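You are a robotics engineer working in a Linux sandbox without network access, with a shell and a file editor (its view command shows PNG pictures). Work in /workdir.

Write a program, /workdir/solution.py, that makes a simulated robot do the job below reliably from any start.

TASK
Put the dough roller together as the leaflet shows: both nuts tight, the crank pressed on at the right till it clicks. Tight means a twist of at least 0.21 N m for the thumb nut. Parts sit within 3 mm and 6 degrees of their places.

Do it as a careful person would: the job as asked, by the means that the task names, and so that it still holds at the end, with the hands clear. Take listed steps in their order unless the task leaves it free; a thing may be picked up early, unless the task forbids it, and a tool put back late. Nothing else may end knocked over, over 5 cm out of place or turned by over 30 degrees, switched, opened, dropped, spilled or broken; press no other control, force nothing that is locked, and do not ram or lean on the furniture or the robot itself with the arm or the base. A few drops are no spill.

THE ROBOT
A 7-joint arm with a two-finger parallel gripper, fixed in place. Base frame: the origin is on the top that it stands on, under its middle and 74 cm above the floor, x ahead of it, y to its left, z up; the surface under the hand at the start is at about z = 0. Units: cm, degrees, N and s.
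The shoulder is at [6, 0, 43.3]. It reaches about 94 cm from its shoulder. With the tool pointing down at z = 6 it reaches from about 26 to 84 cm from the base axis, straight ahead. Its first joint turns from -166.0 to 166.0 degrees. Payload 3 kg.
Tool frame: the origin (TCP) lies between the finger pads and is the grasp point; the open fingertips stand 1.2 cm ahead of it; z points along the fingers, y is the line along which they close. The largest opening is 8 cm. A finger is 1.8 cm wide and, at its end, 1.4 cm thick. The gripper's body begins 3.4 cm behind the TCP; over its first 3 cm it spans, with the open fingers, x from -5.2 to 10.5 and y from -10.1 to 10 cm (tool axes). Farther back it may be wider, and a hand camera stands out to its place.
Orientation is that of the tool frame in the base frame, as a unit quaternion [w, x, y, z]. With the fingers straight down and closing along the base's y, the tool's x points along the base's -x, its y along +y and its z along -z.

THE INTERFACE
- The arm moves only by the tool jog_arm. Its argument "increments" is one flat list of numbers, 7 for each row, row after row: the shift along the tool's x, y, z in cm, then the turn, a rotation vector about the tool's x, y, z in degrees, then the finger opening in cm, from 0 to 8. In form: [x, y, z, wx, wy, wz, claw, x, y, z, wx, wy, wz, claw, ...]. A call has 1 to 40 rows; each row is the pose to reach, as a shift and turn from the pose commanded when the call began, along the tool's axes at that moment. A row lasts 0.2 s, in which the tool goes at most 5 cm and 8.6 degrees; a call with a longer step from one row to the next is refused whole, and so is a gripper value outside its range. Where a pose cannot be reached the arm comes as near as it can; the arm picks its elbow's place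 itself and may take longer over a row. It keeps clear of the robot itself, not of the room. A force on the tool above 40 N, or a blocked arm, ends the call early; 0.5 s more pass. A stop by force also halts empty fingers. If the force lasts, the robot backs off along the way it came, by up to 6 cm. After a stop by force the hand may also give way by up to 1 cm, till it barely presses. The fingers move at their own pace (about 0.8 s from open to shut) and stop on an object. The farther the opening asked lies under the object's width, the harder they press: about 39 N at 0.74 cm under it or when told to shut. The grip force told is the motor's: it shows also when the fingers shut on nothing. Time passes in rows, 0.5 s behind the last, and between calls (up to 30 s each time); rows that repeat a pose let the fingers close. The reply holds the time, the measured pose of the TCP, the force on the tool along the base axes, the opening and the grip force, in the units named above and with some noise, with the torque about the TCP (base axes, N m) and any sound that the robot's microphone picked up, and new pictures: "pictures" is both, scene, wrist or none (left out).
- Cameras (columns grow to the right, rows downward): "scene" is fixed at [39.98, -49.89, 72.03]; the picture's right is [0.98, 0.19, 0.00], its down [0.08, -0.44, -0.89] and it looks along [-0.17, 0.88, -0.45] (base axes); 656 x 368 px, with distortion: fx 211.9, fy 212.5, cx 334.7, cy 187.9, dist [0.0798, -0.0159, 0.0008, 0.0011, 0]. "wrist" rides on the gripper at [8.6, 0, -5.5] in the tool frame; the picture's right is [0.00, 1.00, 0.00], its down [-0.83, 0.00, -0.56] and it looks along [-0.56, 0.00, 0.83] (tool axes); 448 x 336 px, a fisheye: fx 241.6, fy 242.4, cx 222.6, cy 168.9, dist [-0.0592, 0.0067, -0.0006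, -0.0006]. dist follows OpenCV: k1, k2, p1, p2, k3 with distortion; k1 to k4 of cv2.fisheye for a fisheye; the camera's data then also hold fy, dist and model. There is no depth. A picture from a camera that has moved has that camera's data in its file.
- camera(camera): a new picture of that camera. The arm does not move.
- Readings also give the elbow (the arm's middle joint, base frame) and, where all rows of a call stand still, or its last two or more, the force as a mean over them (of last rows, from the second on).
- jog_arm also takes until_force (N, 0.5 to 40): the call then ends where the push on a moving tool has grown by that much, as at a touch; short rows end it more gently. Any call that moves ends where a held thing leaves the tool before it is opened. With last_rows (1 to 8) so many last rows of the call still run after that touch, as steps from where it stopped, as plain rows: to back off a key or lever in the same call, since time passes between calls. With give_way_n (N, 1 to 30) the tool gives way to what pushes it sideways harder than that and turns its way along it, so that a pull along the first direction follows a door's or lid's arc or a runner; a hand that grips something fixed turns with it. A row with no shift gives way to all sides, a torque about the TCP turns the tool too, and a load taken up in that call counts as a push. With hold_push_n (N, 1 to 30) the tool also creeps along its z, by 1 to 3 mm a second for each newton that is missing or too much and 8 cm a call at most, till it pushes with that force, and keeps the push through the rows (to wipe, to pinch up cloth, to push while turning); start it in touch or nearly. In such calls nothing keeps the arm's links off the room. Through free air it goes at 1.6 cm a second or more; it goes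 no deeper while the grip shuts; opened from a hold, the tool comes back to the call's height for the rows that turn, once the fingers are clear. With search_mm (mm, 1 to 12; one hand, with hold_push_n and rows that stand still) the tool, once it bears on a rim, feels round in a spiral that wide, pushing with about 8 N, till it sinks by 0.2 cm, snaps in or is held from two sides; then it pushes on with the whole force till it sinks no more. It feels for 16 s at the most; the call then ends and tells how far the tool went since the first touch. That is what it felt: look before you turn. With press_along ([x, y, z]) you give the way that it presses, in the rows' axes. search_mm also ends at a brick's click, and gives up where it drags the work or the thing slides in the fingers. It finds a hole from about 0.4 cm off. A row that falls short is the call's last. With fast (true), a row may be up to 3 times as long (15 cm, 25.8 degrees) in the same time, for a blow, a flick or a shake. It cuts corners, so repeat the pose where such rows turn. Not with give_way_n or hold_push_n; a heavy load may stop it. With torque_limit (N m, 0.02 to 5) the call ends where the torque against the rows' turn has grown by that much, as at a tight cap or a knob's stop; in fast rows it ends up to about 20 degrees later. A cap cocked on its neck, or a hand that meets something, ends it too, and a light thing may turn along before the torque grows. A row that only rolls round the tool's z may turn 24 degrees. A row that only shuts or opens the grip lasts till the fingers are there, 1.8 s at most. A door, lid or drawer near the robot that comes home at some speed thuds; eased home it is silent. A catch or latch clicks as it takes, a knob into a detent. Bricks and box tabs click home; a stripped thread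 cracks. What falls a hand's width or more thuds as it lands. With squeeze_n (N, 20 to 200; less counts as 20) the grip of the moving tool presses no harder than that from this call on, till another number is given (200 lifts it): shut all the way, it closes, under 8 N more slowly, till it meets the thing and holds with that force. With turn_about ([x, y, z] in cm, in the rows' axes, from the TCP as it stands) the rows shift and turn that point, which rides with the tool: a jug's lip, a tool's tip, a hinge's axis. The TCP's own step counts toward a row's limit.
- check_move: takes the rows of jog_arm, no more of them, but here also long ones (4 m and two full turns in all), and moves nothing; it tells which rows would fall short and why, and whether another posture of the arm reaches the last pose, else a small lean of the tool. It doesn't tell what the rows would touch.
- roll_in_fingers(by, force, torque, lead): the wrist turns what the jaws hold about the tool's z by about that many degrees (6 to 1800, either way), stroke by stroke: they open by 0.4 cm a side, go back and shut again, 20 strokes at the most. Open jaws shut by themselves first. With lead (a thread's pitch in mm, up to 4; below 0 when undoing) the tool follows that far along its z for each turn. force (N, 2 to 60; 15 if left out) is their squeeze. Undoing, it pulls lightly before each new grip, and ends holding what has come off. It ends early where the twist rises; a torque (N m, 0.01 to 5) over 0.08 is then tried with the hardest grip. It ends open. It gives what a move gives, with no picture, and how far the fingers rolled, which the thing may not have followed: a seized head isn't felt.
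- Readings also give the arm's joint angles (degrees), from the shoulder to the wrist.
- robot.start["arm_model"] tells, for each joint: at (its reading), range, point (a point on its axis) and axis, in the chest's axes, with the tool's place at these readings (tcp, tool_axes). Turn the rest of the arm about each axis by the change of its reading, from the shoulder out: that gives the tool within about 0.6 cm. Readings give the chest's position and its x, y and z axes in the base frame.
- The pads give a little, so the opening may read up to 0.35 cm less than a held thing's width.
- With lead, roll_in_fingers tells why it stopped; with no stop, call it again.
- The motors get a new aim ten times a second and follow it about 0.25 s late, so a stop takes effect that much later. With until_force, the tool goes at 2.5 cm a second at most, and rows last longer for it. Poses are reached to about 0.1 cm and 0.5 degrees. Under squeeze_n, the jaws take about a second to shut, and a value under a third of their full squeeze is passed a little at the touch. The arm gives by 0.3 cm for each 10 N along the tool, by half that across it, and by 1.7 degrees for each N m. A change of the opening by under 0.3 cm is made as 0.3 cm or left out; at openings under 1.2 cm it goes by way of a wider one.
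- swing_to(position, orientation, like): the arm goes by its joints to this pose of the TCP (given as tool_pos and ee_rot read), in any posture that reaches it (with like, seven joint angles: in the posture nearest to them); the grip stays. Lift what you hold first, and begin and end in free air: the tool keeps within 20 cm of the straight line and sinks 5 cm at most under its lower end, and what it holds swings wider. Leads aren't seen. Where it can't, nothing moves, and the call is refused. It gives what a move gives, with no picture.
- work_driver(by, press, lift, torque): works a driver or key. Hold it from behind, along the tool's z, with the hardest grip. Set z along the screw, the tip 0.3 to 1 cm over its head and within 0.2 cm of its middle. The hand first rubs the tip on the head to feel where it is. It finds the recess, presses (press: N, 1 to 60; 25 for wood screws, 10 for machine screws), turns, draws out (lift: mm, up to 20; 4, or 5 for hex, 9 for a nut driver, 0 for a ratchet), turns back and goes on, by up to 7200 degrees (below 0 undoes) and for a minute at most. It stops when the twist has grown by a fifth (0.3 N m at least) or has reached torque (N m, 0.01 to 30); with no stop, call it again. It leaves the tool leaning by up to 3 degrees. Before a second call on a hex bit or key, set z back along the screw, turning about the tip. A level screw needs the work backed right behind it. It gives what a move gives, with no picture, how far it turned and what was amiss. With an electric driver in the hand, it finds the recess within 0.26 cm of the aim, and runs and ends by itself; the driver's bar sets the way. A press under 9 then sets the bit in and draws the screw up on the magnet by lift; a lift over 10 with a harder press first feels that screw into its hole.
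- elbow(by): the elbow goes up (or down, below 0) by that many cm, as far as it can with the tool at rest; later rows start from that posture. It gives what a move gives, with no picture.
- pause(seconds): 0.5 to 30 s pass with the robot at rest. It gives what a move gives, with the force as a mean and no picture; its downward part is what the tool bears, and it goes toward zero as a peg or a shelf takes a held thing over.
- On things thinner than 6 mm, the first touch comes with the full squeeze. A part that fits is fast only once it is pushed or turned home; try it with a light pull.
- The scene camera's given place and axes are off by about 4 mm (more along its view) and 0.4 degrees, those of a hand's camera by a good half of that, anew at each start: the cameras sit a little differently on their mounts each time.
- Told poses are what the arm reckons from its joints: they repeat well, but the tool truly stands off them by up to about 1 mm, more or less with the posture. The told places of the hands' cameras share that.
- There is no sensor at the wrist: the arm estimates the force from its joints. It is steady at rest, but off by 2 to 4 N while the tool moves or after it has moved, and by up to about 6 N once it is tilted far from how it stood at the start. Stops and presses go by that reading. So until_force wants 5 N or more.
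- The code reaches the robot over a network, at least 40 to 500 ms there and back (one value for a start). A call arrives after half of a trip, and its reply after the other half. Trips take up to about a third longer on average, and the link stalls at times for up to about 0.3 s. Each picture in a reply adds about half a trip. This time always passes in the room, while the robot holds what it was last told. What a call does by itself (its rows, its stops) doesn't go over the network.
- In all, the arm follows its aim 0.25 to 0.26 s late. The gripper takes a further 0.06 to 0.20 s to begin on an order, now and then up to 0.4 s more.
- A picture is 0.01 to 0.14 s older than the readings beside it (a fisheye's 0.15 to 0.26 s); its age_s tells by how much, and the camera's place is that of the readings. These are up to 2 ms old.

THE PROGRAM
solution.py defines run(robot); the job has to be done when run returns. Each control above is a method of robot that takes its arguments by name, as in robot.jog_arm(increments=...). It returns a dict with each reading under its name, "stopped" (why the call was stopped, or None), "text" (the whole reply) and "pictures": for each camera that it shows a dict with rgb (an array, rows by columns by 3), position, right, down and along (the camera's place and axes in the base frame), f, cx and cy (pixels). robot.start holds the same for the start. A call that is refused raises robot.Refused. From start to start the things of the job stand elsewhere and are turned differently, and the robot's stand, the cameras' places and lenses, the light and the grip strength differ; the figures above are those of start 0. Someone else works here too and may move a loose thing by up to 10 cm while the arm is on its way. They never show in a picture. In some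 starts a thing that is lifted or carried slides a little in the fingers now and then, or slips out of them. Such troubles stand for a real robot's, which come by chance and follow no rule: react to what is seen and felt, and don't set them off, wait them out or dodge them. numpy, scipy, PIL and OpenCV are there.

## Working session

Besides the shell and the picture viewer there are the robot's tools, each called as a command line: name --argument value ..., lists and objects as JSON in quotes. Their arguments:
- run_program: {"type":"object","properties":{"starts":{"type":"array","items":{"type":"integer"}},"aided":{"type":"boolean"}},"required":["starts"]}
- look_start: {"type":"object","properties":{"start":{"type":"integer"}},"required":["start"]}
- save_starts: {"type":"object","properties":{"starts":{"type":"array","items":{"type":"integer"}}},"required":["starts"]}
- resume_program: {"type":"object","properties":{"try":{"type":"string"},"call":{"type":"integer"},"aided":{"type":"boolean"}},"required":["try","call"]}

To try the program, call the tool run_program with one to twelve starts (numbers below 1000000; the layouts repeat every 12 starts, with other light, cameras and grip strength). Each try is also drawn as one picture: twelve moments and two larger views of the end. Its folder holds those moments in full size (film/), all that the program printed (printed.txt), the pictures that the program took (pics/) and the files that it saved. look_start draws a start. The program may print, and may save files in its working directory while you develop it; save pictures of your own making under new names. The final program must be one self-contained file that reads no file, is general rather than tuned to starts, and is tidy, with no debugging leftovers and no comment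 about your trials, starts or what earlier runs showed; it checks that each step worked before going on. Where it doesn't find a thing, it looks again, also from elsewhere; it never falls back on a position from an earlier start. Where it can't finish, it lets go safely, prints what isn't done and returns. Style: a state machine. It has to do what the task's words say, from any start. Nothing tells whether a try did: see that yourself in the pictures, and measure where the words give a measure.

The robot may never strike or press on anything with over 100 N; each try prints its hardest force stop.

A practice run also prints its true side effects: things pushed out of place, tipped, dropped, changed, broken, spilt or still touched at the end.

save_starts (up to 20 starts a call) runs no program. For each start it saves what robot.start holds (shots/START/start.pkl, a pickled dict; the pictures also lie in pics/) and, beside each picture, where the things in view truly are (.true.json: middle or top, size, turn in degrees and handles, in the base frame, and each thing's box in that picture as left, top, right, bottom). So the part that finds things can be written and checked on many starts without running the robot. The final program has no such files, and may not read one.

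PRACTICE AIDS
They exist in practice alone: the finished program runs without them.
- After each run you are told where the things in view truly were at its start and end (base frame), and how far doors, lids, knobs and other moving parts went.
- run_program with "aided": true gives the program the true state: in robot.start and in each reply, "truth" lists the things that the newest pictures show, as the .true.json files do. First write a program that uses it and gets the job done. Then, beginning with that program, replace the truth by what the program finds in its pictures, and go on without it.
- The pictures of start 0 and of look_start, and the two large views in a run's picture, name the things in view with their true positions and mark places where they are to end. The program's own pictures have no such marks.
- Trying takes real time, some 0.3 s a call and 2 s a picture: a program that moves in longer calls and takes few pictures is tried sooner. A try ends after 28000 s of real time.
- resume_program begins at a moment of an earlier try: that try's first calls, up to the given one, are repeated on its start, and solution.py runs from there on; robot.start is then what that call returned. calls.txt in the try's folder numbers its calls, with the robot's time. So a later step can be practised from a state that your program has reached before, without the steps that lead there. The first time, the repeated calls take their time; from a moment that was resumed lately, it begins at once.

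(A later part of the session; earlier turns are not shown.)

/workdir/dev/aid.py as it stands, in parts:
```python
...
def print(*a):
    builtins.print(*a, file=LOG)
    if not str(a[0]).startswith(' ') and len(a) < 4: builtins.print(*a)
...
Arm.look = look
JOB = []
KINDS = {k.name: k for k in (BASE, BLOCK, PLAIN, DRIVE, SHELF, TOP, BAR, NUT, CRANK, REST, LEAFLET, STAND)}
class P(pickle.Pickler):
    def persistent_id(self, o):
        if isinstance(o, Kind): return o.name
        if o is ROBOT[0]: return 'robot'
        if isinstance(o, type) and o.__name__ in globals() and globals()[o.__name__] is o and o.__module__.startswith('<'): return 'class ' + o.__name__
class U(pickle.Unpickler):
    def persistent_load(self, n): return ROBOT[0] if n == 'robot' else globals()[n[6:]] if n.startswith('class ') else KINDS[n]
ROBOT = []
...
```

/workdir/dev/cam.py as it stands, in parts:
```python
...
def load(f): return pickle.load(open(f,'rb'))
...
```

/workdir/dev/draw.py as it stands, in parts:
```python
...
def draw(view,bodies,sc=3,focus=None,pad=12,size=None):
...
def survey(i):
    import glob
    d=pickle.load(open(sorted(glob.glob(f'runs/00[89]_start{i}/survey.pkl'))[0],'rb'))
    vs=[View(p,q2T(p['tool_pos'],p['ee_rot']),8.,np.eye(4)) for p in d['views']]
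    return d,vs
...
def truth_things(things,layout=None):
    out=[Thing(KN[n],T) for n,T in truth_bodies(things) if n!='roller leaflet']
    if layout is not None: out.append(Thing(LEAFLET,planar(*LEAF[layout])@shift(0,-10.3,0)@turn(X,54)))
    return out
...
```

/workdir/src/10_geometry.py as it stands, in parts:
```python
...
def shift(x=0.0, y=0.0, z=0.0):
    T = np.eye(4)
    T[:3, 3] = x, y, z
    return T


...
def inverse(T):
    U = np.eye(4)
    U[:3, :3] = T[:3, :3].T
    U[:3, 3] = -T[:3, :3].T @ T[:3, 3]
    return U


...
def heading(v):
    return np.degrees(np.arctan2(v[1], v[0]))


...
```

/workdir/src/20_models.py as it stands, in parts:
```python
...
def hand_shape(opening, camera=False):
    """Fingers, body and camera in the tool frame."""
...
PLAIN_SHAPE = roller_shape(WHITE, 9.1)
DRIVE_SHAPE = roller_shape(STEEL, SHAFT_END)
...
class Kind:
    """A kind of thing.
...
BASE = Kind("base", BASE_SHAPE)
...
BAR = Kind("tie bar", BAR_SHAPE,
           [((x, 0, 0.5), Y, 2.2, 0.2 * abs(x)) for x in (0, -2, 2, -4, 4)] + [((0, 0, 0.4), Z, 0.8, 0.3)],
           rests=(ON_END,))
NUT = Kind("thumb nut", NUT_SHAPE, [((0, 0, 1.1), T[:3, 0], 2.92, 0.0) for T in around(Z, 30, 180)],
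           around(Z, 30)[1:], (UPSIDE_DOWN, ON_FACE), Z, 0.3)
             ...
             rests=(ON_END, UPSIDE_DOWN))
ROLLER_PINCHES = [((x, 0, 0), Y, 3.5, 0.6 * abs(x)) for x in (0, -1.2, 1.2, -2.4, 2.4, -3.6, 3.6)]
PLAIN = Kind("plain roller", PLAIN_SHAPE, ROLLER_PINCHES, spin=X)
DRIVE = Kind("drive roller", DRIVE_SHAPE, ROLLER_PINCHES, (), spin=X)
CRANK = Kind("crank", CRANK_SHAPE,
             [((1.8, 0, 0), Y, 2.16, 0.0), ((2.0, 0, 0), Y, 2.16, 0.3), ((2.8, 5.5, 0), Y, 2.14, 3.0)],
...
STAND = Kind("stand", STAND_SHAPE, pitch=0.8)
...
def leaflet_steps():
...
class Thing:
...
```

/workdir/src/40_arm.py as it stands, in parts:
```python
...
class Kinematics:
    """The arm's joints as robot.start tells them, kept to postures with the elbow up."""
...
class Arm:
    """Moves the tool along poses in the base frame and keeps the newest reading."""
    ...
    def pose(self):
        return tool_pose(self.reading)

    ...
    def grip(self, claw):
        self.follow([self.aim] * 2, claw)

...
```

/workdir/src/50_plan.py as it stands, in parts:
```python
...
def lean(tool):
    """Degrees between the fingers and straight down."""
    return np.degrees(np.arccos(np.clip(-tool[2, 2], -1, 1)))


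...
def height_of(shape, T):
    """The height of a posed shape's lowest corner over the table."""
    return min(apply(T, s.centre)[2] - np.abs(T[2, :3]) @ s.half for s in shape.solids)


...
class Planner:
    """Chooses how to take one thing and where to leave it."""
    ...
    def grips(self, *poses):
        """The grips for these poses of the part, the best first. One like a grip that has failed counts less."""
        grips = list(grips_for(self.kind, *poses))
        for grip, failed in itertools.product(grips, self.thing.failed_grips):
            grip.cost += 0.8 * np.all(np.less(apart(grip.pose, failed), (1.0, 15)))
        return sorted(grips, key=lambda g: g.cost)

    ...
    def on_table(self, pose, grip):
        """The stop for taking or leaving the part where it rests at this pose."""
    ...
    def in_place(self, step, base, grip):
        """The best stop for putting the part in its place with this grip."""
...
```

```bash
cd /workdir && cut -c1-200 runs/030_start0/log.txt | head -120; cat tmp/show.py; cat dev/draw.py
```

```text
    look 1 t=4
    telltale base [0.74 0.34]
    found base 2.12 [47.94 14.53  7.07] yaw -3 [ 0. -0.  1.]
    look 2 t=10
    look 3 t=17
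    look 4 t=26
    look 5 t=33
    telltale base [0.69 0.05]
    found base 2.19 [47.93 14.63  7.09] yaw -3 [-0. -0.  1.]
    found leaflet 1.84 [42.89 43.3  12.87] yaw 4 [0.   0.81 0.59]
    found bearing block 2.51 [19.59 -0.46  1.85] yaw -158 [ 0. -0.  1.]
    found bearing block 2.46 [27.05  5.58  1.85] yaw 9 [-0.  0.  1.]
    found bearing block 2.43 [60.86  7.39  1.86] yaw 12 [ 0. -0.  1.]
    found bearing block 2.39 [67.9   9.3   1.86] yaw -18 [ 0. -0.  1.]
    found thumb nut 2.75 [83.32 11.5   0.8 ] yaw -17 [-0. -0.  1.]
    found thumb nut 2.74 [76.6  12.32  0.8 ] yaw -17 [-0. -0.  1.]
    found top block 2.47 [69.14 16.92  0.81] yaw -23 [0. 0. 1.]
    found top block 2.01 [62.33 16.41  0.81] yaw -11 [ 0. -0.  1.]
    found dough shelf 2.36 [55.9  -2.93  3.07] yaw -13 [-0. -0.  1.]
    found dough shelf 1.97 [39.9  -6.51  3.05] yaw 0 [ 0. -0.  1.]
    found plain roller 2.34 [21.99 17.08  2.33] yaw -19 [ 0. -0.  1.]
    telltale drive roller [0.62 0.13]
    found drive roller 1.86 [25.54 24.57  2.33] yaw -18 [-0. -0.  1.]
    found tie bar 2.50 [72.57 25.51  0.41] yaw -162 [0. 0. 1.]
    found crank 1.88 [73.01 -5.02  1.09] yaw 25 [0. 0. 1.]
    found roller rest 1.38 [23.37 20.88  0.8 ] yaw 161 [ 0. -0.  1.]
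    look 6 t=44
    look 7 t=48
    look 8 t=55
    look 9 t=64
    look 10 t=71
    mount [ 0.08  0.01  0.04 -0.06  0.24 -0.15]
    telltale base [0.77 0.11]
    base  sup 0.89 seen 2011 [-0.01 -0.01 -0.    0.01 -0.    0.04] 
    locate leaflet sup 0.52 seen 426 [-0.15  0.27  0.03 -0.01 -0.    0.15] match 0.77
    locate bearing block sup 0.94 seen 107 [ 0.04  0.02 -0.    0.    0.   -0.11] match 0.83
    locate bearing block sup 0.91 seen 148 [ 0.03  0.01  0.    0.    0.   -0.19] match 0.74
    locate bearing block sup 0.92 seen 232 [-0.01  0.01  0.01 -0.   -0.    0.13] match 0.78
    locate bearing block sup 0.92 seen 221 [-0.04  0.01  0.01  0.   -0.    0.19] match 0.78
    locate thumb nut sup 0.95 seen 53 [ 0.02  0.27  0.   -0.    0.    0.  ] match 0.95
    locate thumb nut sup 0.95 seen 61 [ 0.02  0.26  0.   -0.    0.    0.  ] match 0.96
    locate top block sup 0.92 seen 129 [-0.03  0.    0.01 -0.   -0.   -0.25] match 0.87
    locate top block sup 0.89 seen 131 [-0.06 -0.    0.01 -0.   -0.    0.24] match 0.72
    locate dough shelf sup 0.79 seen 452 [ 0.03  0.22  0.02 -0.    0.    0.16] match 0.75
    locate dough shelf sup 0.79 seen 328 [0.05 0.24 0.   0.   0.   0.1 ] match 0.44
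    locate plain roller sup 0.75 seen 205 [-0.05  0.19  0.   -0.   -0.    0.19] match 0.75
    locate drive roller sup 0.60 seen 242 [-0.07  0.21  0.    0.    0.    0.11] match 0.62
    locate tie bar sup 0.74 seen 286 [-0.06  0.29  0.01 -0.    0.    0.08] match 0.92
    locate crank sup 0.64 seen 244 [ 0.05  0.28  0.    0.   -0.    0.24] match 0.63
    locate roller rest sup 0.65 seen 232 [-0.06  0.22  0.    0.    0.    0.21] match 0.40
right lower bearing block fin r69 w 1.8 [0.  1.9 2.7] lean 43 cam+1 short 0.0 cost 1.2 0.3 0.3
    look 11 t=86
    locate bearing block sup 0.92 seen 79 [-0.1   0.1   0.01 -0.    0.    0.05] match 0.60
    width 1.76 1.8 39.2
    look 12 t=96
    held bearing block sup 0.94 seen 102 [ 0.05  0.07 -0.05  0.15  0.88 -0.05] 
    look 13 t=108
    held bearing block sup 0.94 seen 98 [-0.14 -0.09 -0.12 -0.19 -0.68 -0.15] 
    base  sup 0.88 seen 410 [-0.02 -0.04  0.01  0.    0.   -0.01] 
    insert True [0.08 0.05 0.09] [-0.6 -0.9 -0.1]
    look 14 t=128
    verify bearing block sup 0.86 seen 64 [-0.03 -0.03  0.03  0.2  -0.03  0.2 ] 
left lower bearing block fin r61 w 5.8 [0.  0.  2.7] lean 43 cam+1 short 0.0 cost 0.7 0.2 0.3
    look 15 t=140
    locate bearing block sup 0.86 seen 95 [ 0.03  0.06  0.01 -0.    0.   -0.17] match 0.58
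    width 5.76 5.8 38.9
    look 16 t=151
    held bearing block sup 0.91 seen 145 [ 0.12 -0.05 -0.03 -0.12 -0.46 -0.01] 
    look 17 t=158
    held bearing block sup 0.83 seen 145 [-0.04 -0.03 -0.02  0.01  0.02  0.07] 
    base  sup 0.90 seen 220 [ 0.11  0.05  0.03  0.   -0.    0.06] 
    insert True [ 0.04 -0.04  0.05] [-0.4 -0.9  1.6]
    look 18 t=179
    verify bearing block sup 0.70 seen 72 [ 0.02 -0.01 -0.01  0.05 -0.46  0.09] 
plain roller fin r28 w 3.5 [1.2 0.  0. ] lean 12 cam-1 short 0.0 cost 0.9 2.6 0.3
    look 19 t=194
    locate plain roller sup 0.79 seen 177 [ 0.04 -0.02  0.02 -0.   -0.    0.14] match 0.69
    width 3.44 3.5 39.1
    look 20 t=204
    held plain roller sup 0.16 seen 51 [-0.16 -0.02 -0.81  0.01 13.75  0.02] 
Trouble in 'grasp': the plain roller is not in the fingers as it should be
    look 21 t=213
    look 22 t=217
    look 23 t=220
    look 24 t=224
    base  sup 0.85 seen 1163 [-0.1  -0.02  0.    0.   -0.    0.04] 
    locate leaflet sup 0.47 seen 274 [-0.05  0.14  0.01 -0.   -0.    0.69] match 0.65
    locate bearing block sup 0.94 seen 99 [ 0.01 -0.   -0.    0.    0.    0.21] match 0.83
    locate bearing block sup 0.94 seen 20 [ 0.03 -0.01 -0.    0.    0.    0.03] match 0.70
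    locate thumb nut sup 0.94 seen 17 [-0.01 -0.05 -0.    0.    0.   -0.  ] match 0.89
    locate thumb nut sup 0.96 seen 22 [-0.   -0.06  0.    0.    0.    0.  ] match 0.91
    locate top block sup 0.96 seen 27 [-0.04 -0.08  0.    0.   -0.    0.08] match 0.75
    locate top block sup 0.91 seen 84 [-0.04 -0.    0.   -0.   -0.   -0.22] match 0.71
    locate dough shelf sup 0.77 seen 225 [-0.04 -0.02  0.01  0.    0.    0.01] match 0.65
    locate dough shelf sup 0.75 seen 138 [ 0.    0.    0.    0.   -0.    0.03] match 0.37
    locate drive roller sup 0.60 seen 116 [-0.12 -0.31 -0.    0.    0.   -0.54] match 0.54
    locate tie bar sup 0.63 seen 74 [-0.07  0.1  -0.   -0.    0.   -0.14] match 0.89
    locate crank sup 0.66 seen 133 [-0.01  0.04  0.    0.   -0.    0.7 ] match 0.63
    locate roller rest sup 0.65 seen 141 [-0.09 -0.16 -0.    0.    0.    0.02] match 0.56
    look 25 t=237
    held plain roller sup 0.13 seen 129 [-0.01 -0.01 -0.01 -0.09 -0.45 -0.23] 
Trouble in 'align': the plain roller is not in the fingers as it should be
    look 26 t=246
    look 27 t=249
    look 28 t=254
    look 29 t=258
    base  sup 0.85 seen 1170 [ 0.01  0.    0.    0.   -0.01  0.03] 
    locate leaflet sup 0.49 seen 269 [-0.01 -0.01  0.01 -0.    0.   -0.  ] match 0.65
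    locate bearing block sup 0.94 seen 98 [ 0.  -0.   0.   0.   0.   0.3] match 0.82
    locate bearing block sup 0.94 seen 20 [ 0.01 -0.02 -0.    0.    0.   -0.09] match 0.69
    locate thumb nut sup 0.95 seen 17 [ 0.03  0.02  0.   -0.    0.   -0.  ] match 0.89
    locate thumb nut sup 0.96 seen 22 [ 0.    0.03 -0.   -0.    0.    0.  ] match 0.91
    locate top block sup 0.94 seen 30 [0.01 0.02 0.   0.   0.   0.59] match 0.79
    locate top block sup 0.91 seen 86 [ 0.02  0.02  0.   -0.   -0.   -0.21] match 0.71
    locate dough shelf sup 0.76 seen 220 [0.01 0.02 0.01 0.   0.   0.07] match 0.64
    locate dough shelf sup 0.75 seen 139 [ 0.    0.01  0.01  0.   -0.   -0.01] match 0.35
    locate drive roller sup 0.55 seen 116 [ 0.01 -0.02  0.    0.    0.    0.02] match 0.58
    locate tie bar sup 0.65 seen 74 [ 0.01  0.01 -0.   -0.    0.    0.13] match 0.88
    locate crank sup 0.62 seen 130 [ 0.02 -0.   -0.    0.   -0.   -0.42] match 0.64
    locate roller rest sup 0.63 seen 137 [ 0.01 -0.02 -0.    0.    0.    0.1 ] match 0.55
import glob,sys
for f in sorted(glob.glob('src/[1-5]*.py')): exec(open(f).read())
exec(open('dev/draw.py').read())
run=sys.argv[1]; sc=float(sys.argv[2]); n=int(sys.argv[3]); ims=[]
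for a in sys.argv[4:]:
    v,th,d=loadv(run,int(a.rstrip('r')))
    ims.append(draw(v,[] if a.endswith('r') else [t.body for t in th if t.kind is not STAND],sc))
cv2.imwrite('tmp/a.png',tile(ims,n))
import pickle
def q2T(p,q):
    T=shift(*p); T[:3,:3]=Rotation.from_quat([q[1],q[2],q[3],q[0]]).as_matrix(); return T
def loadview(f,mount=None,opening=8.):
    p=pickle.load(open(f,'rb')); return View(p,q2T(p['tool_pos'],p['ee_rot']),opening,mount)
def planar(x,y,yaw,z=0): return shift(x,y,z)@turn(Z,yaw)
def draw(view,bodies,sc=3,focus=None,pad=12,size=None):
    im=view.rgb[...,::-1]
    im=(255*np.clip(im/np.percentile(im,99),0,1)**.75).astype(np.uint8)
    es=[Edges(view,s,T,bodies[:i]+bodies[i+1:],2) for i,(s,T) in enumerate(bodies)]
    x0=y0=0
    if focus is not None and len(es[focus].pixels):
        px=es[focus].pixels; x0,y0=np.maximum(px.min(0)-pad,0).astype(int); x1,y1=(px.max(0)+pad).astype(int); im=im[y0:y1,x0:x1]
    if size: sc=min(size[0]/im.shape[1],size[1]/im.shape[0])
    im=cv2.resize(im,None,fx=sc,fy=sc,interpolation=cv2.INTER_CUBIC)
    for e in es:
        for p,c in zip(e.pixels,e.contrast):
            cv2.circle(im,(int(((p[0]-x0+.5)*sc-.5)*16),int(((p[1]-y0+.5)*sc-.5)*16)),14,(0,255,0) if c else (255,0,255),-1,cv2.LINE_AA,4)
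    return im
def tile(ims,n):
    h=max(i.shape[0] for i in ims); w=max(i.shape[1] for i in ims)
    ims=[cv2.copyMakeBorder(i,0,h-i.shape[0],0,w-i.shape[1],0) for i in ims]
    while len(ims)%n: ims.append(np.zeros_like(ims[0]))
    return np.vstack([np.hstack(ims[i:i+n]) for i in range(0,len(ims),n)])
def survey(i):
    import glob
    d=pickle.load(open(sorted(glob.glob(f'runs/00[89]_start{i}/survey.pkl'))[0],'rb'))
    vs=[View(p,q2T(p['tool_pos'],p['ee_rot']),8.,np.eye(4)) for p in d['views']]
    return d,vs
def truth_bodies(things):
    out=[]
    for t in things:
        n=t['name']; x,y,z=t['centre']; a=t['yaw']
        if n=='plain roller': T=planar(x,y,a+90,2.33)
        elif n=='drive roller': T=planar(x,y,a+90,2.33)@shift(-1.0)
        elif n=='roller crank': T=planar(x,y,a-90,1.09)@shift(-2.46,-2.75)
        else: T=planar(x,y,a)
        out.append((n,T))
    return out
LEAF={0:(43.2,43.5,4),3:(60.5,-13,-49),4:(61.4,-10,-43),5:(59.8,33.9,7),7:(65,-19.5,-36),8:(61,-11,-48),9:(7.5,60.8,46),10:(61.6,-13.8,-43),11:(49.9,32.2,2),1:(66.6,-17.2,-49),2:(67.2,-24.7,-47),6:(69.8,-22.8,-34)}
KN={'roller base':BASE,'bearing block':BLOCK,'plain roller':PLAIN,'drive roller':DRIVE,'dough shelf':SHELF,'top block':TOP,'tie bar':BAR,'thumb nut':NUT,'roller crank':CRANK,'roller rest':REST,'roller leaflet':LEAFLET}
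def truth_things(things,layout=None):
    out=[Thing(KN[n],T) for n,T in truth_bodies(things) if n!='roller leaflet']
    if layout is not None: out.append(Thing(LEAFLET,planar(*LEAF[layout])@shift(0,-10.3,0)@turn(X,54)))
    return out
KINDS={k.name:k for k in (BASE,BLOCK,PLAIN,DRIVE,SHELF,TOP,BAR,NUT,CRANK,REST,LEAFLET,STAND)}
def loadv(run,n,mount=None):
    d=pickle.load(open(f'runs/{run}/v{n:03d}.pkl','rb'))
    v=View(d['pic'],d['tool'],d['opening'],d['mount'] if mount is None else mount)
    th=[]
    for name,T,seated,held in d['things']:
        t=Thing(KINDS[name],T); t.seated=seated; t.held=held; th.append(t)
    return v,th,d
```

```bash
cd /workdir && python tmp/show.py 030_start0 2 2 19 20 25 25r
```

```text
(no output)
```

View /workdir/tmp/a.png

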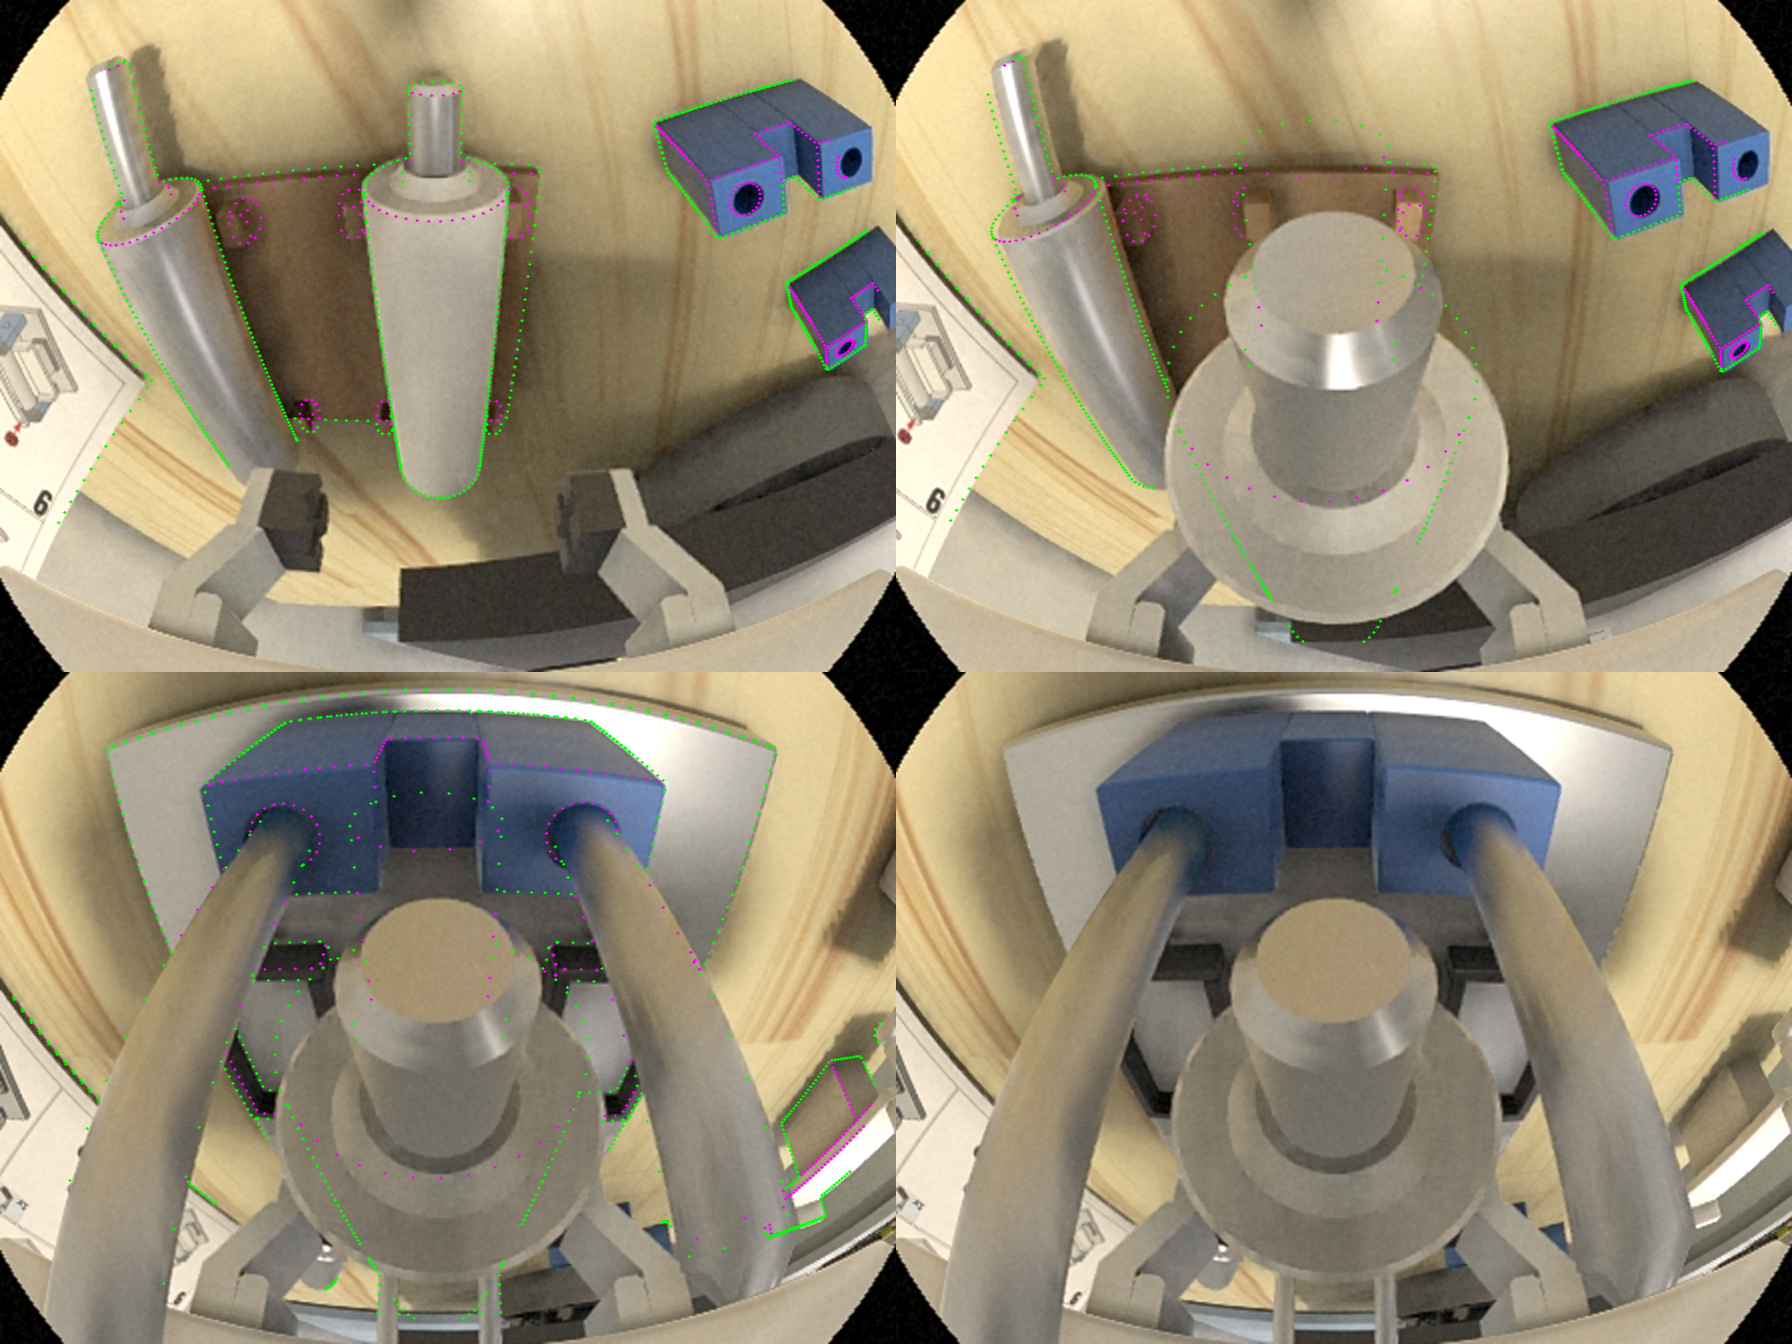

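```bash
cd /workdir && ls runs/030_start0 | grep -v pkl; grep -n "" runs/030_start0/calls.txt | sed -n 68,92p | cut -c1-220; cat tmp/plan.py
```

```text
calls.txt
film
film.png
log.txt
pics
printed.txt
solution.py
68:68 157.6 s jog_arm
69:69 158.5 s jog_arm
70:70 159.7 s jog_arm
71:71 168.4 s jog_arm
72:72 171.8 s jog_arm
73:73 173.1 s jog_arm
74:74 174.3 s jog_arm
75:75 177.7 s jog_arm
76:76 178.6 s jog_arm
77:77 180.9 s jog_arm
78:78 185.7 s swing_to
79:79 187.0 s jog_arm
80:80 192.6 s jog_arm
81:81 193.5 s jog_arm
82:82 198.1 s jog_arm
83:83 199.6 s jog_arm
84:84 201.2 s jog_arm
85:85 203.1 s jog_arm
86:86 204.1 s jog_arm
87:87 205.2 s jog_arm
88:88 207.2 s jog_arm
89:89 211.8 s swing_to
90:90 212.8 s jog_arm
91:91 213.9 s jog_arm
92:92 215.6 s swing_to
import glob,sys,time,json
for f in sorted(glob.glob('src/[1-5]*.py')): exec(open(f).read())
exec(open('dev/draw.py').read())
np.set_printoptions(precision=1,suppress=True,linewidth=170)
for i in map(int,sys.argv[1:]):
    d,vs=survey(i); K=Kinematics(d['start'])
    things=truth_things(json.load(open(f'shots/{i}/pics/000_scene.true.json'))['things'],i)+[Thing(STAND,np.eye(4))]
    base=[t for t in things if t.kind is BASE][0]
    spots0=[t.middle*(1,1,0) for t in things if t.kind in (BLOCK,TOP)]
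    q=np.array(d['start']['joint angles'])
    print('LAYOUT',i)
    for st in leaflet_steps():
        t0=time.time()
        cands=[t for t in things if t.kind is st.kind and not t.seated]
        for hop in range(3):
            best=None
            for t in cands:
                p=Planner(K,things,t).direct(st,base.pose,t.pose,best.cost if best else np.inf)
                best=p or best
            if best is None:
                spots=sorted(spots0,key=lambda s:abs(np.linalg.norm(s)-60))
                best=Planner(K,things,cands[0]).staged(st,base.pose,spots)
            if best is None: print('   ',st.name,'NO PLAN'); break
            p=best; t=p.thing
            r1=route(K,Room(things),q,p.take.joints,hand_shape(p.take.claw,True))
            q1=K.track(raised(t.pose@p.grip.pose,2,unit(p.take.out)),p.take.joints)
            r2=route(K,Room([x for x in things if x is not t]),q1,p.leave.joints,hand_shape(p.grip.width,True),(t.kind.shape,inverse(p.grip.pose)))
            print('   %-26s'%st.name,'fin' if p.final else 'STG','r%.0f'%np.hypot(*t.middle[:2]),'w',p.grip.width,p.grip.pose[:3,3],'lean %.0f cam%+d'%(lean(t.pose@p.grip.pose),np.sign((t.pose@p.grip.pose)[2,0].round(2))),'short',p.leave.short,'cost %.1f %.1f %.1f'%(p.grip.cost,p.take.cost,p.leave.cost),'z',[r and round(r[0][-1][2,3]) for r in (r1,r2)],'t%.1f'%(time.time()-t0))
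            t.pose=p.leave.pose; q=p.leave.joints
            if p.final: t.seated=True; break
            cands=[t]
```

```bash
cd /workdir && python - <<'E'
import re
s=open('src/20_models.py').read()
s=s.replace('''ROLLER_PINCHES = [((x, 0, 0), Y, 3.5, 0.6 * abs(x)) for x in (0, -1.2, 1.2, -2.4, 2.4, -3.6, 3.6)]
PLAIN = Kind("plain roller", PLAIN_SHAPE, ROLLER_PINCHES, spin=X)
DRIVE = Kind("drive roller", DRIVE_SHAPE, ROLLER_PINCHES, (), spin=X)
''','''PLAIN = Kind("plain roller", PLAIN_SHAPE, [((0, 0, 0), Y, 3.5, 0.0)], spin=X)  # off its balance it swivels
DRIVE = Kind("drive roller", DRIVE_SHAPE, [((0.2, 0, 0), Y, 3.5, 0.0)], (), spin=X)
''')
open('src/20_models.py','w').write(s)
s=open('tmp/plan.py').read()
s=s.replace("hand_shape(p.take.claw,True))","hand_shape(p.take.claw,True),None,16)").replace("(t.kind.shape,inverse(p.grip.pose)))","(t.kind.shape,inverse(p.grip.pose)),16)")
s=s.replace("if p.final: t.seated=True; break","if p.final and t.kind is NUT: t.pose=t.pose@shift(z=-0.75)\n            if p.final: t.seated=True; break")
open('tmp/plan.py','w').write(s)
s=open('dev/aid.py').read()
s=s.replace("JOB = []\n","""JOB = []
CALLS = open('moves.txt', 'a', buffering=1)
_call = Arm.call
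def call(self, control, aim=None, **a):
    r = _call(self, control, aim, **a); g = self.reading; self.n = getattr(self, 'n', 0) + 1
    builtins.print(self.n, 't=%.1f' % g['time'], control, {k: v for k, v in a.items() if k not in ('increments', 'position', 'orientation', 'like')}, np.array(g['tool_pos']), 'F', np.array(g['force']), 'T', np.array(g['torque']), 'w', g['grip_width'], g['finger_force'], g.get('heard') or '', g['stopped'] or '', file=CALLS)
    return r
Arm.call = call
""")
open('dev/aid.py','w').write(s)
E
(time python tmp/plan.py 0 1 2 3 4 5 > tmp/p1.txt 2>&1 &  python tmp/plan.py 6 7 8 9 10 11 > tmp/p2.txt 2>&1; wait); cat tmp/p1.txt tmp/p2.txt | grep -E "LAYOUT|roller|NO PLAN|STG|None|shelf"
```

```text
LAYOUT 0
   plain roller               fin r28 w 3.5 [0. 0. 0.] lean 22 cam-1 short 0.6 cost 0.4 2.9 3.6 z [17, 38] t0.2
   rear shelf                 fin r40 w 0.54 [6.1 0.  6. ] lean 0 cam+0 short 0.75 cost 0.3 0.5 1.4 z [16, 16] t1.4
   front shelf                fin r56 w 0.54 [6.1 0.  6. ] lean 0 cam+0 short 0.0 cost 0.3 0.5 0.0 z [16, 16] t0.4
   drive roller               fin r36 w 3.5 [0.2 0.  0. ] lean 12 cam+1 short 0.0 cost 0.2 0.4 0.2 z [17, 20] t0.1
LAYOUT 1
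    plain roller NO PLAN
   rear shelf                 fin r52 w 4.96 [0.  0.  5.2] lean 0 cam+0 short 0.0 cost 0.0 0.0 0.0 z [17, 16] t0.1
   front shelf                fin r67 w 4.96 [0.  0.  5.2] lean 0 cam+0 short 0.0 cost 0.0 0.0 0.0 z [16, 16] t0.1
   drive roller               fin r38 w 3.5 [0.2 0.  0. ] lean 12 cam+1 short 0.0 cost 0.2 0.8 0.2 z [17, 20] t0.1
    tie bar NO PLAN
   crank                      STG r86 w 2.14 [2.5 5.5 0.6] lean 22 cam-1 short 0.0 cost 3.7 1.0 0.0 z [16, 16] t5.4
LAYOUT 2
   plain roller               fin r27 w 3.5 [0. 0. 0.] lean 22 cam-1 short 0.6 cost 0.4 2.3 3.6 z [20, 38] t0.2
   rear shelf                 fin r46 w 0.54 [6.1 0.  6. ] lean 0 cam+0 short 0.75 cost 0.3 0.5 1.4 z [16, 16] t1.6
   front shelf                fin r68 w 0.54 [-6.1  0.   6. ] lean 0 cam+0 short 0.0 cost 0.3 0.5 0.0 z [16, 25] t0.5
   drive roller               fin r33 w 3.5 [0.2 0.  0. ] lean 12 cam+1 short 0.0 cost 0.2 1.1 0.2 z [17, 16] t0.1
    tie bar NO PLAN
LAYOUT 3
    plain roller NO PLAN
   rear shelf                 fin r48 w 4.96 [0.  0.  5.2] lean 0 cam+0 short 0.0 cost 0.0 0.0 0.0 z [17, 20] t0.1
   front shelf                fin r69 w 4.96 [0.  0.  5.2] lean 0 cam+0 short 0.0 cost 0.0 0.0 0.0 z [16, 16] t0.1
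   drive roller               fin r30 w 3.5 [0.2 0.  0. ] lean 12 cam+1 short 0.0 cost 0.2 2.7 0.2 z [17, 20] t0.2
    tie bar NO PLAN
   crank                      STG r85 w 2.14 [2.5 5.5 0.6] lean 22 cam-1 short 0.0 cost 3.7 0.0 0.0 z [16, 16] t4.4
LAYOUT 4
   plain roller               fin r28 w 3.5 [0. 0. 0.] lean 22 cam-1 short 0.6 cost 0.4 1.4 3.6 z [17, None] t0.2
   rear shelf                 fin r50 w 0.54 [-6.1  0.   6. ] lean 0 cam+0 short 0.75 cost 0.3 0.5 1.4 z [None, 20] t1.5
   front shelf                fin r64 w 0.54 [6.1 0.  6. ] lean 0 cam+0 short 0.0 cost 0.3 0.5 0.0 z [16, 16] t0.4
   drive roller               fin r32 w 3.5 [0.2 0.  0. ] lean 12 cam+1 short 0.0 cost 0.2 1.3 0.2 z [17, 20] t0.2
    tie bar NO PLAN
LAYOUT 5
   plain roller               fin r25 w 3.5 [0. 0. 0.] lean 22 cam-1 short 0.6 cost 0.4 3.3 4.2 z [20, None] t0.2
   rear shelf                 fin r68 w 0.54 [-6.1  0.   6. ] lean 0 cam+0 short 0.75 cost 0.3 0.5 1.4 z [None, 20] t1.4
   front shelf                fin r45 w 0.54 [6.1 0.  6. ] lean 0 cam+0 short 0.0 cost 0.3 0.5 0.0 z [16, 16] t0.4
   drive roller               fin r30 w 3.5 [0.2 0.  0. ] lean 12 cam+1 short 0.0 cost 0.2 1.8 0.2 z [17, 16] t0.1
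LAYOUT 6
   plain roller               fin r28 w 3.5 [0. 0. 0.] lean 22 cam-1 short 0.6 cost 0.4 2.0 3.6 z [17, 38] t0.2
   rear shelf                 fin r42 w 0.54 [6.1 0.  6. ] lean 0 cam+0 short 0.75 cost 0.3 0.5 1.4 z [16, 20] t1.4
   front shelf                fin r58 w 0.54 [-6.1  0.   6. ] lean 0 cam+0 short 0.0 cost 0.3 0.5 0.0 z [16, 16] t0.4
   drive roller               fin r34 w 3.5 [0.2 0.  0. ] lean 12 cam+1 short 0.0 cost 0.2 1.0 0.2 z [17, 20] t0.2
LAYOUT 7
   plain roller               fin r27 w 3.5 [0. 0. 0.] lean 22 cam-1 short 0.6 cost 0.4 1.7 3.6 z [17, 31] t0.2
   rear shelf                 fin r42 w 0.54 [6.1 0.  6. ] lean 0 cam+0 short 0.75 cost 0.3 0.5 1.4 z [16, 20] t1.6
   front shelf                fin r60 w 0.54 [6.1 0.  6. ] lean 0 cam+0 short 0.0 cost 0.3 0.5 0.0 z [16, 16] t0.5
   drive roller               fin r30 w 3.5 [0.2 0.  0. ] lean 12 cam+1 short 0.0 cost 0.2 1.6 0.2 z [17, 20] t0.2
LAYOUT 8
    plain roller NO PLAN
   rear shelf                 fin r47 w 4.96 [0.  0.  5.2] lean 0 cam+0 short 0.0 cost 0.0 0.0 0.0 z [17, 16] t0.1
   front shelf                fin r67 w 4.96 [0.  0.  5.2] lean 0 cam+0 short 0.0 cost 0.0 0.0 0.0 z [16, 16] t0.1
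   drive roller               fin r32 w 3.5 [0.2 0.  0. ] lean 12 cam+1 short 0.0 cost 0.2 1.5 0.2 z [17, 20] t0.2
   crank                      STG r86 w 2.14 [2.5 5.5 0.6] lean 22 cam+1 short 0.0 cost 3.7 0.9 0.0 z [16, 16] t5.4
LAYOUT 9
   plain roller               fin r29 w 3.5 [0. 0. 0.] lean 22 cam-1 short 0.6 cost 0.4 0.4 3.9 z [17, 25] t0.2
   rear shelf                 fin r67 w 0.54 [-6.1  0.   6. ] lean 0 cam+0 short 0.75 cost 0.3 0.5 1.4 z [16, 20] t1.4
   front shelf                fin r40 w 0.54 [6.1 0.  6. ] lean 0 cam+0 short 0.0 cost 0.3 0.5 0.0 z [16, 16] t0.4
   drive roller               fin r34 w 3.5 [0.2 0.  0. ] lean 0 cam+0 short 0.3 cost 0.0 0.3 0.8 z [20, 16] t0.1
LAYOUT 10
   plain roller               fin r26 w 3.5 [0. 0. 0.] lean 22 cam-1 short 0.6 cost 0.4 2.3 3.6 z [17, 38] t0.2
   rear shelf                 fin r61 w 0.54 [-6.1  0.   6. ] lean 0 cam+0 short 0.75 cost 0.3 0.5 1.4 z [16, 20] t1.5
   front shelf                fin r45 w 0.54 [-6.1  0.   6. ] lean 0 cam+0 short 0.0 cost 0.3 0.5 0.0 z [16, 16] t0.4
   drive roller               fin r32 w 3.5 [0.2 0.  0. ] lean 12 cam+1 short 0.0 cost 0.2 1.3 0.2 z [17, 20] t0.2
LAYOUT 11
   plain roller               fin r29 w 3.5 [0. 0. 0.] lean 22 cam-1 short 0.6 cost 0.4 1.3 3.7 z [17, 31] t0.2
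   rear shelf                 fin r71 w 0.54 [-6.1  0.   6. ] lean 0 cam+0 short 0.75 cost 0.3 0.5 1.4 z [16, 25] t1.5
   front shelf                fin r46 w 0.54 [6.1 0.  6. ] lean 0 cam+0 short 0.0 cost 0.3 0.5 0.0 z [16, 16] t0.4
    drive roller NO PLAN
real	2m51.941s
user	2m50.295s
sys	0m0.051s
```

```bash
cd /workdir && grep -n -i -A8 "roller" runs/01[3-7]_start0/printed.txt | cut -c1-230 | grep -i -E "roller" | head -40; ls runs/030_start0/pics | head -5; cat runs/030_start0/pics/*wrist.json | head -c 900
```

```text
runs/013_start0/printed.txt:36:plain roller fin r28 w 3.5 [-1.2  0.   0. ] lean 12 cam-1 short 0.0 cost 0.4 1.9 0.2
runs/013_start0/printed.txt:38:    locate plain roller sup 0.79 seen 177 [-0.06  0.03  0.04 -0.    0.01 -0.38] [0.02 0.01 0.02 0.05 0.05 0.09]
runs/013_start0/printed.txt:42:    held plain roller sup 0.69 seen 134 [ 0.04  0.12 -0.06 -0.01  1.91  0.11] [0.01 0.01 0.01 0.39 0.14 0.12]
runs/013_start0/printed.txt:45:    verify plain roller sup 0.75 seen 163 [-0.01 -0.02  0.02 -0.    0.53 -0.04] [0.01 0.01 0.01 1.   0.14 0.07]
runs/013_start0/printed.txt:94:drive roller fin r36 w 3.5 [2.4 0.  0. ] lean 12 cam-1 short 0.0 cost 0.6 0.0 0.1
runs/013_start0/printed.txt:96:    locate drive roller sup 0.70 seen 184 [-0.06 -0.34  0.02 -0.   -0.01 -0.35] [0.02 0.01 0.02 0.05 0.05 0.08]
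runs/013_start0/printed.txt:100:    held drive roller sup 0.46 seen 122 [ 0.23 -0.07 -0.18 -0.02 -3.68 -0.21] [0.01 0.01 0.01 0.39 0.12 0.12]
runs/013_start0/printed.txt:103:    verify drive roller sup 0.61 seen 149 [ 0.09 -0.02  0.16  0.   -0.15  0.04] [0.04 0.01 0.02 1.   0.15 0.06]
000_scene.json
000_scene.png
000_wrist.json
000_wrist.png
003_wrist.json
{"position": [39.04, 8.95, 44.16], "right": [0.0004, 1.0, 0.0003], "down": [0.8253, -0.0005, 0.5648], "along": [0.5648, 0.0001, -0.8253], "f": 241.6, "cx": 222.6, "cy": 168.9, "fy": 242.4, "dist": [-0.0592, 0.0067, -0.0006, -0.0006], "model": "fisheye", "age_s": 0.225}{"position": [40.18, 7.53, 46.79], "right": [-0.1853, 0.9826, 0.0005], "down": [0.9766, 0.1841, 0.1113], "along": [0.1093, 0.0211, -0.9938], "f": 241.6, "cx": 222.6, "cy": 168.9, "fy": 242.4, "dist": [-0.0592, 0.0067, -0.0006, -0.0006], "model": "fisheye", "age_s": 0.24}{"position": [39.26, 0.55, 41.03], "right": [-0.0172, 0.9999, -0.0045], "down": [0.9972, 0.0175, 0.0732], "along": [0.0733, -0.0033, -0.9973], "f": 241.6, "cx": 222.6, "cy": 168.9, "fy": 242.4, "dist": [-0.0592, 0.0067, -0.0006, -0.0006], "model": "fisheye", "age_s": 0.229}{"position": [56.43, 4.76, 37.1], "right": [-0.0827, 0.9966, -0.0011], "down": [0.9217
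```

```bash
cd /workdir && cat tmp/p1.txt | sed -n 15,50p | cut -c1-170; cat > tmp/q.py <<'E'
import glob,sys,time,json
for f in sorted(glob.glob('src/[1-5]*.py')): exec(open(f).read())
exec(open('dev/draw.py').read())
np.set_printoptions(precision=2,suppress=True,linewidth=170)
i=2
d,vs=survey(i); K=Kinematics(d['start'])
things=truth_things(json.load(open(f'shots/{i}/pics/000_scene.true.json'))['things'],i)+[Thing(STAND,np.eye(4))]
base=[t for t in things if t.kind is BASE][0]
for st in leaflet_steps():
    t=[t for t in things if t.kind is st.kind and not t.seated][0]
    if st.kind is BAR: break
    t.pose=base.pose@st.place; t.seated=True
print(t.middle, base.middle, heading(base.pose[:,0]), heading(t.pose[:,0]))
P=Planner(K,things,t)
for g in P.grips(t.pose)[:40]:
    a=P.on_table(t.pose,g); b=P.in_place(st,base.pose,g)
    tool=t.pose@g.pose
    print(g.pose[:3,3],'lean %.0f'%lean(tool),tool[:3,0],a and a.cost,b and b.cost, height_of(hand_shape(4.0,True),tool))
E
python tmp/q.py
```

```text
   crank                      fin r73 w 2.16 [2.1 0.  0.5] lean 12 cam+1 short 0.0 cost 0.8 0.4 0.1 z [16, 16] t0.9
LAYOUT 1
   right lower bearing block  fin r77 w 1.8 [0.  1.9 2.7] lean 43 cam+1 short 0.0 cost 1.2 0.4 0.3 z [41, 16] t3.5
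   left lower bearing block   fin r72 w 1.8 [ 0.  -1.9  2.7] lean 47 cam+1 short 0.0 cost 1.3 0.1 0.1 z [17, 20] t2.5
    plain roller NO PLAN
   rear shelf                 fin r52 w 4.96 [0.  0.  5.2] lean 0 cam+0 short 0.0 cost 0.0 0.0 0.0 z [17, 16] t0.1
   front shelf                fin r67 w 4.96 [0.  0.  5.2] lean 0 cam+0 short 0.0 cost 0.0 0.0 0.0 z [16, 16] t0.1
   right upper bearing block  fin r37 w 5.8 [0.  0.  2.7] lean 43 cam+1 short 0.3 cost 0.7 0.4 0.8 z [16, 16] t2.5
   left upper bearing block   fin r31 w 5.8 [0.  0.  2.7] lean 43 cam+1 short 0.0 cost 0.7 0.0 0.4 z [17, 20] t0.9
   drive roller               fin r38 w 3.5 [0.2 0.  0. ] lean 12 cam+1 short 0.0 cost 0.2 0.8 0.2 z [17, 20] t0.1
   right top block            fin r72 w 5.8 [-0.   0.   1.5] lean 0 cam+0 short 0.0 cost 0.3 0.0 0.4 z [20, 16] t0.2
   left top block             fin r80 w 5.8 [-0.   0.   1.5] lean 0 cam+0 short 0.0 cost 0.3 0.0 0.4 z [16, 16] t0.1
    tie bar NO PLAN
   right thumb nut            fin r82 w 2.92 [-0.   0.   1.5] lean 0 cam+0 short 0.0 cost 0.2 0.0 0.0 z [16, 16] t4.1
   left thumb nut             fin r85 w 2.92 [-0.1 -0.2  1.7] lean 22 cam-1 short 0.0 cost 0.7 0.0 0.0 z [16, 16] t3.9
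   crank                      STG r86 w 2.14 [2.5 5.5 0.6] lean 22 cam-1 short 0.0 cost 3.7 1.0 0.0 z [16, 16] t5.4
   crank                      fin r72 w 2.16 [2.  0.  0.4] lean 0 cam+0 short 0.0 cost 0.5 0.0 0.8 z [16, 16] t6.3
LAYOUT 2
   right lower bearing block  fin r39 w 1.8 [ 0.  -1.9  2.7] lean 47 cam+1 short 0.0 cost 1.3 0.3 0.1 z [41, 16] t3.0
   left lower bearing block   fin r29 w 5.8 [0.  0.  2.7] lean 43 cam+1 short 0.0 cost 0.7 0.0 0.3 z [17, 20] t1.2
   plain roller               fin r27 w 3.5 [0. 0. 0.] lean 22 cam-1 short 0.6 cost 0.4 2.3 3.6 z [20, 38] t0.2
   rear shelf                 fin r46 w 0.54 [6.1 0.  6. ] lean 0 cam+0 short 0.75 cost 0.3 0.5 1.4 z [16, 16] t1.6
   front shelf                fin r68 w 0.54 [-6.1  0.   6. ] lean 0 cam+0 short 0.0 cost 0.3 0.5 0.0 z [16, 25] t0.5
   right upper bearing block  fin r72 w 5.8 [0.  0.  2.7] lean 0 cam+0 short 1.97 cost 0.0 0.0 2.1 z [16, 20] t2.5
   left upper bearing block   fin r80 w 5.8 [0.  0.  2.7] lean 0 cam+0 short 1.97 cost 0.0 0.0 2.1 z [17, 20] t1.4
   drive roller               fin r33 w 3.5 [0.2 0.  0. ] lean 12 cam+1 short 0.0 cost 0.2 1.1 0.2 z [17, 16] t0.1
   right top block            fin r74 w 5.8 [-0.   0.   1.5] lean 0 cam+0 short 0.0 cost 0.3 0.0 0.4 z [16, 16] t0.4
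   left top block             fin r72 w 5.8 [0.4 0.  1.7] lean 22 cam+1 short 0.0 cost 0.9 0.0 0.4 z [16, 16] t0.3
    tie bar NO PLAN
   right thumb nut            fin r83 w 2.92 [-0.1 -0.1  1.6] lean 12 cam-1 short 0.0 cost 0.5 0.0 0.0 z [20, 16] t9.8
   left thumb nut             fin r88 w 2.92 [-0.6 -0.3  1.7] lean 47 cam+1 short 0.0 cost 1.2 0.8 0.0 z [16, 16] t8.9
   crank                      fin r81 w 2.14 [2.8 5.5 0.4] lean 0 cam+0 short 0.0 cost 3.2 0.5 0.2 z [20, 16] t1.8
LAYOUT 3
   right lower bearing block  fin r75 w 1.8 [ 0.  -1.9  2.7] lean 0 cam+0 short 2.7199999999999998 cost 0.5 0.0 2.6 z [31, 20] t3.2
   left lower bearing block   fin r70 w 1.8 [ 0.  -1.9  2.7] lean 0 cam+0 short 2.7199999999999998 cost 0.5 0.0 2.6 z [17, 16] t2.4
    plain roller NO PLAN
[ 71.4 -49.9   0.4] [ 41.3  -34.6    7.07] -65.0 -49.00000000000001
[-0.   0.   1.5] lean 0 [ 0.66 -0.75  0.  ] None 0.0992828096662246 0.2999999999999998
[-0.   0.   1.5] lean 0 [-0.66  0.75 -0.  ] None 0.0992828096662246 0.2999999999999998
[-2.   0.   1.5] lean 0 [ 0.66 -0.75  0.  ] None 0.0992828096662246 0.2999999999999998
[-2.   0.   1.5] lean 0 [-0.66  0.75 -0.  ] None 0.0992828096662246 0.2999999999999998
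[2.  0.  1.5] lean 0 [ 0.66 -0.75  0.  ] None 0.0992828096662246 0.2999999999999998
[2.  0.  1.5] lean 0 [-0.66  0.75 -0.  ] None 0.0992828096662246 0.2999999999999998
[-4.   0.   1.5] lean 0 [ 0.66 -0.75  0.  ] None 0.0992828096662246 0.2999999999999998
[-4.   0.   1.5] lean 0 [-0.66  0.75 -0.  ] None 0.0992828096662246 0.2999999999999998
[4.  0.  1.5] lean 0 [ 0.66 -0.75  0.  ] None 0.0992828096662246 0.2999999999999998
[4.  0.  1.5] lean 0 [-0.66  0.75 -0.  ] None 0.0992828096662246 0.2999999999999998
```

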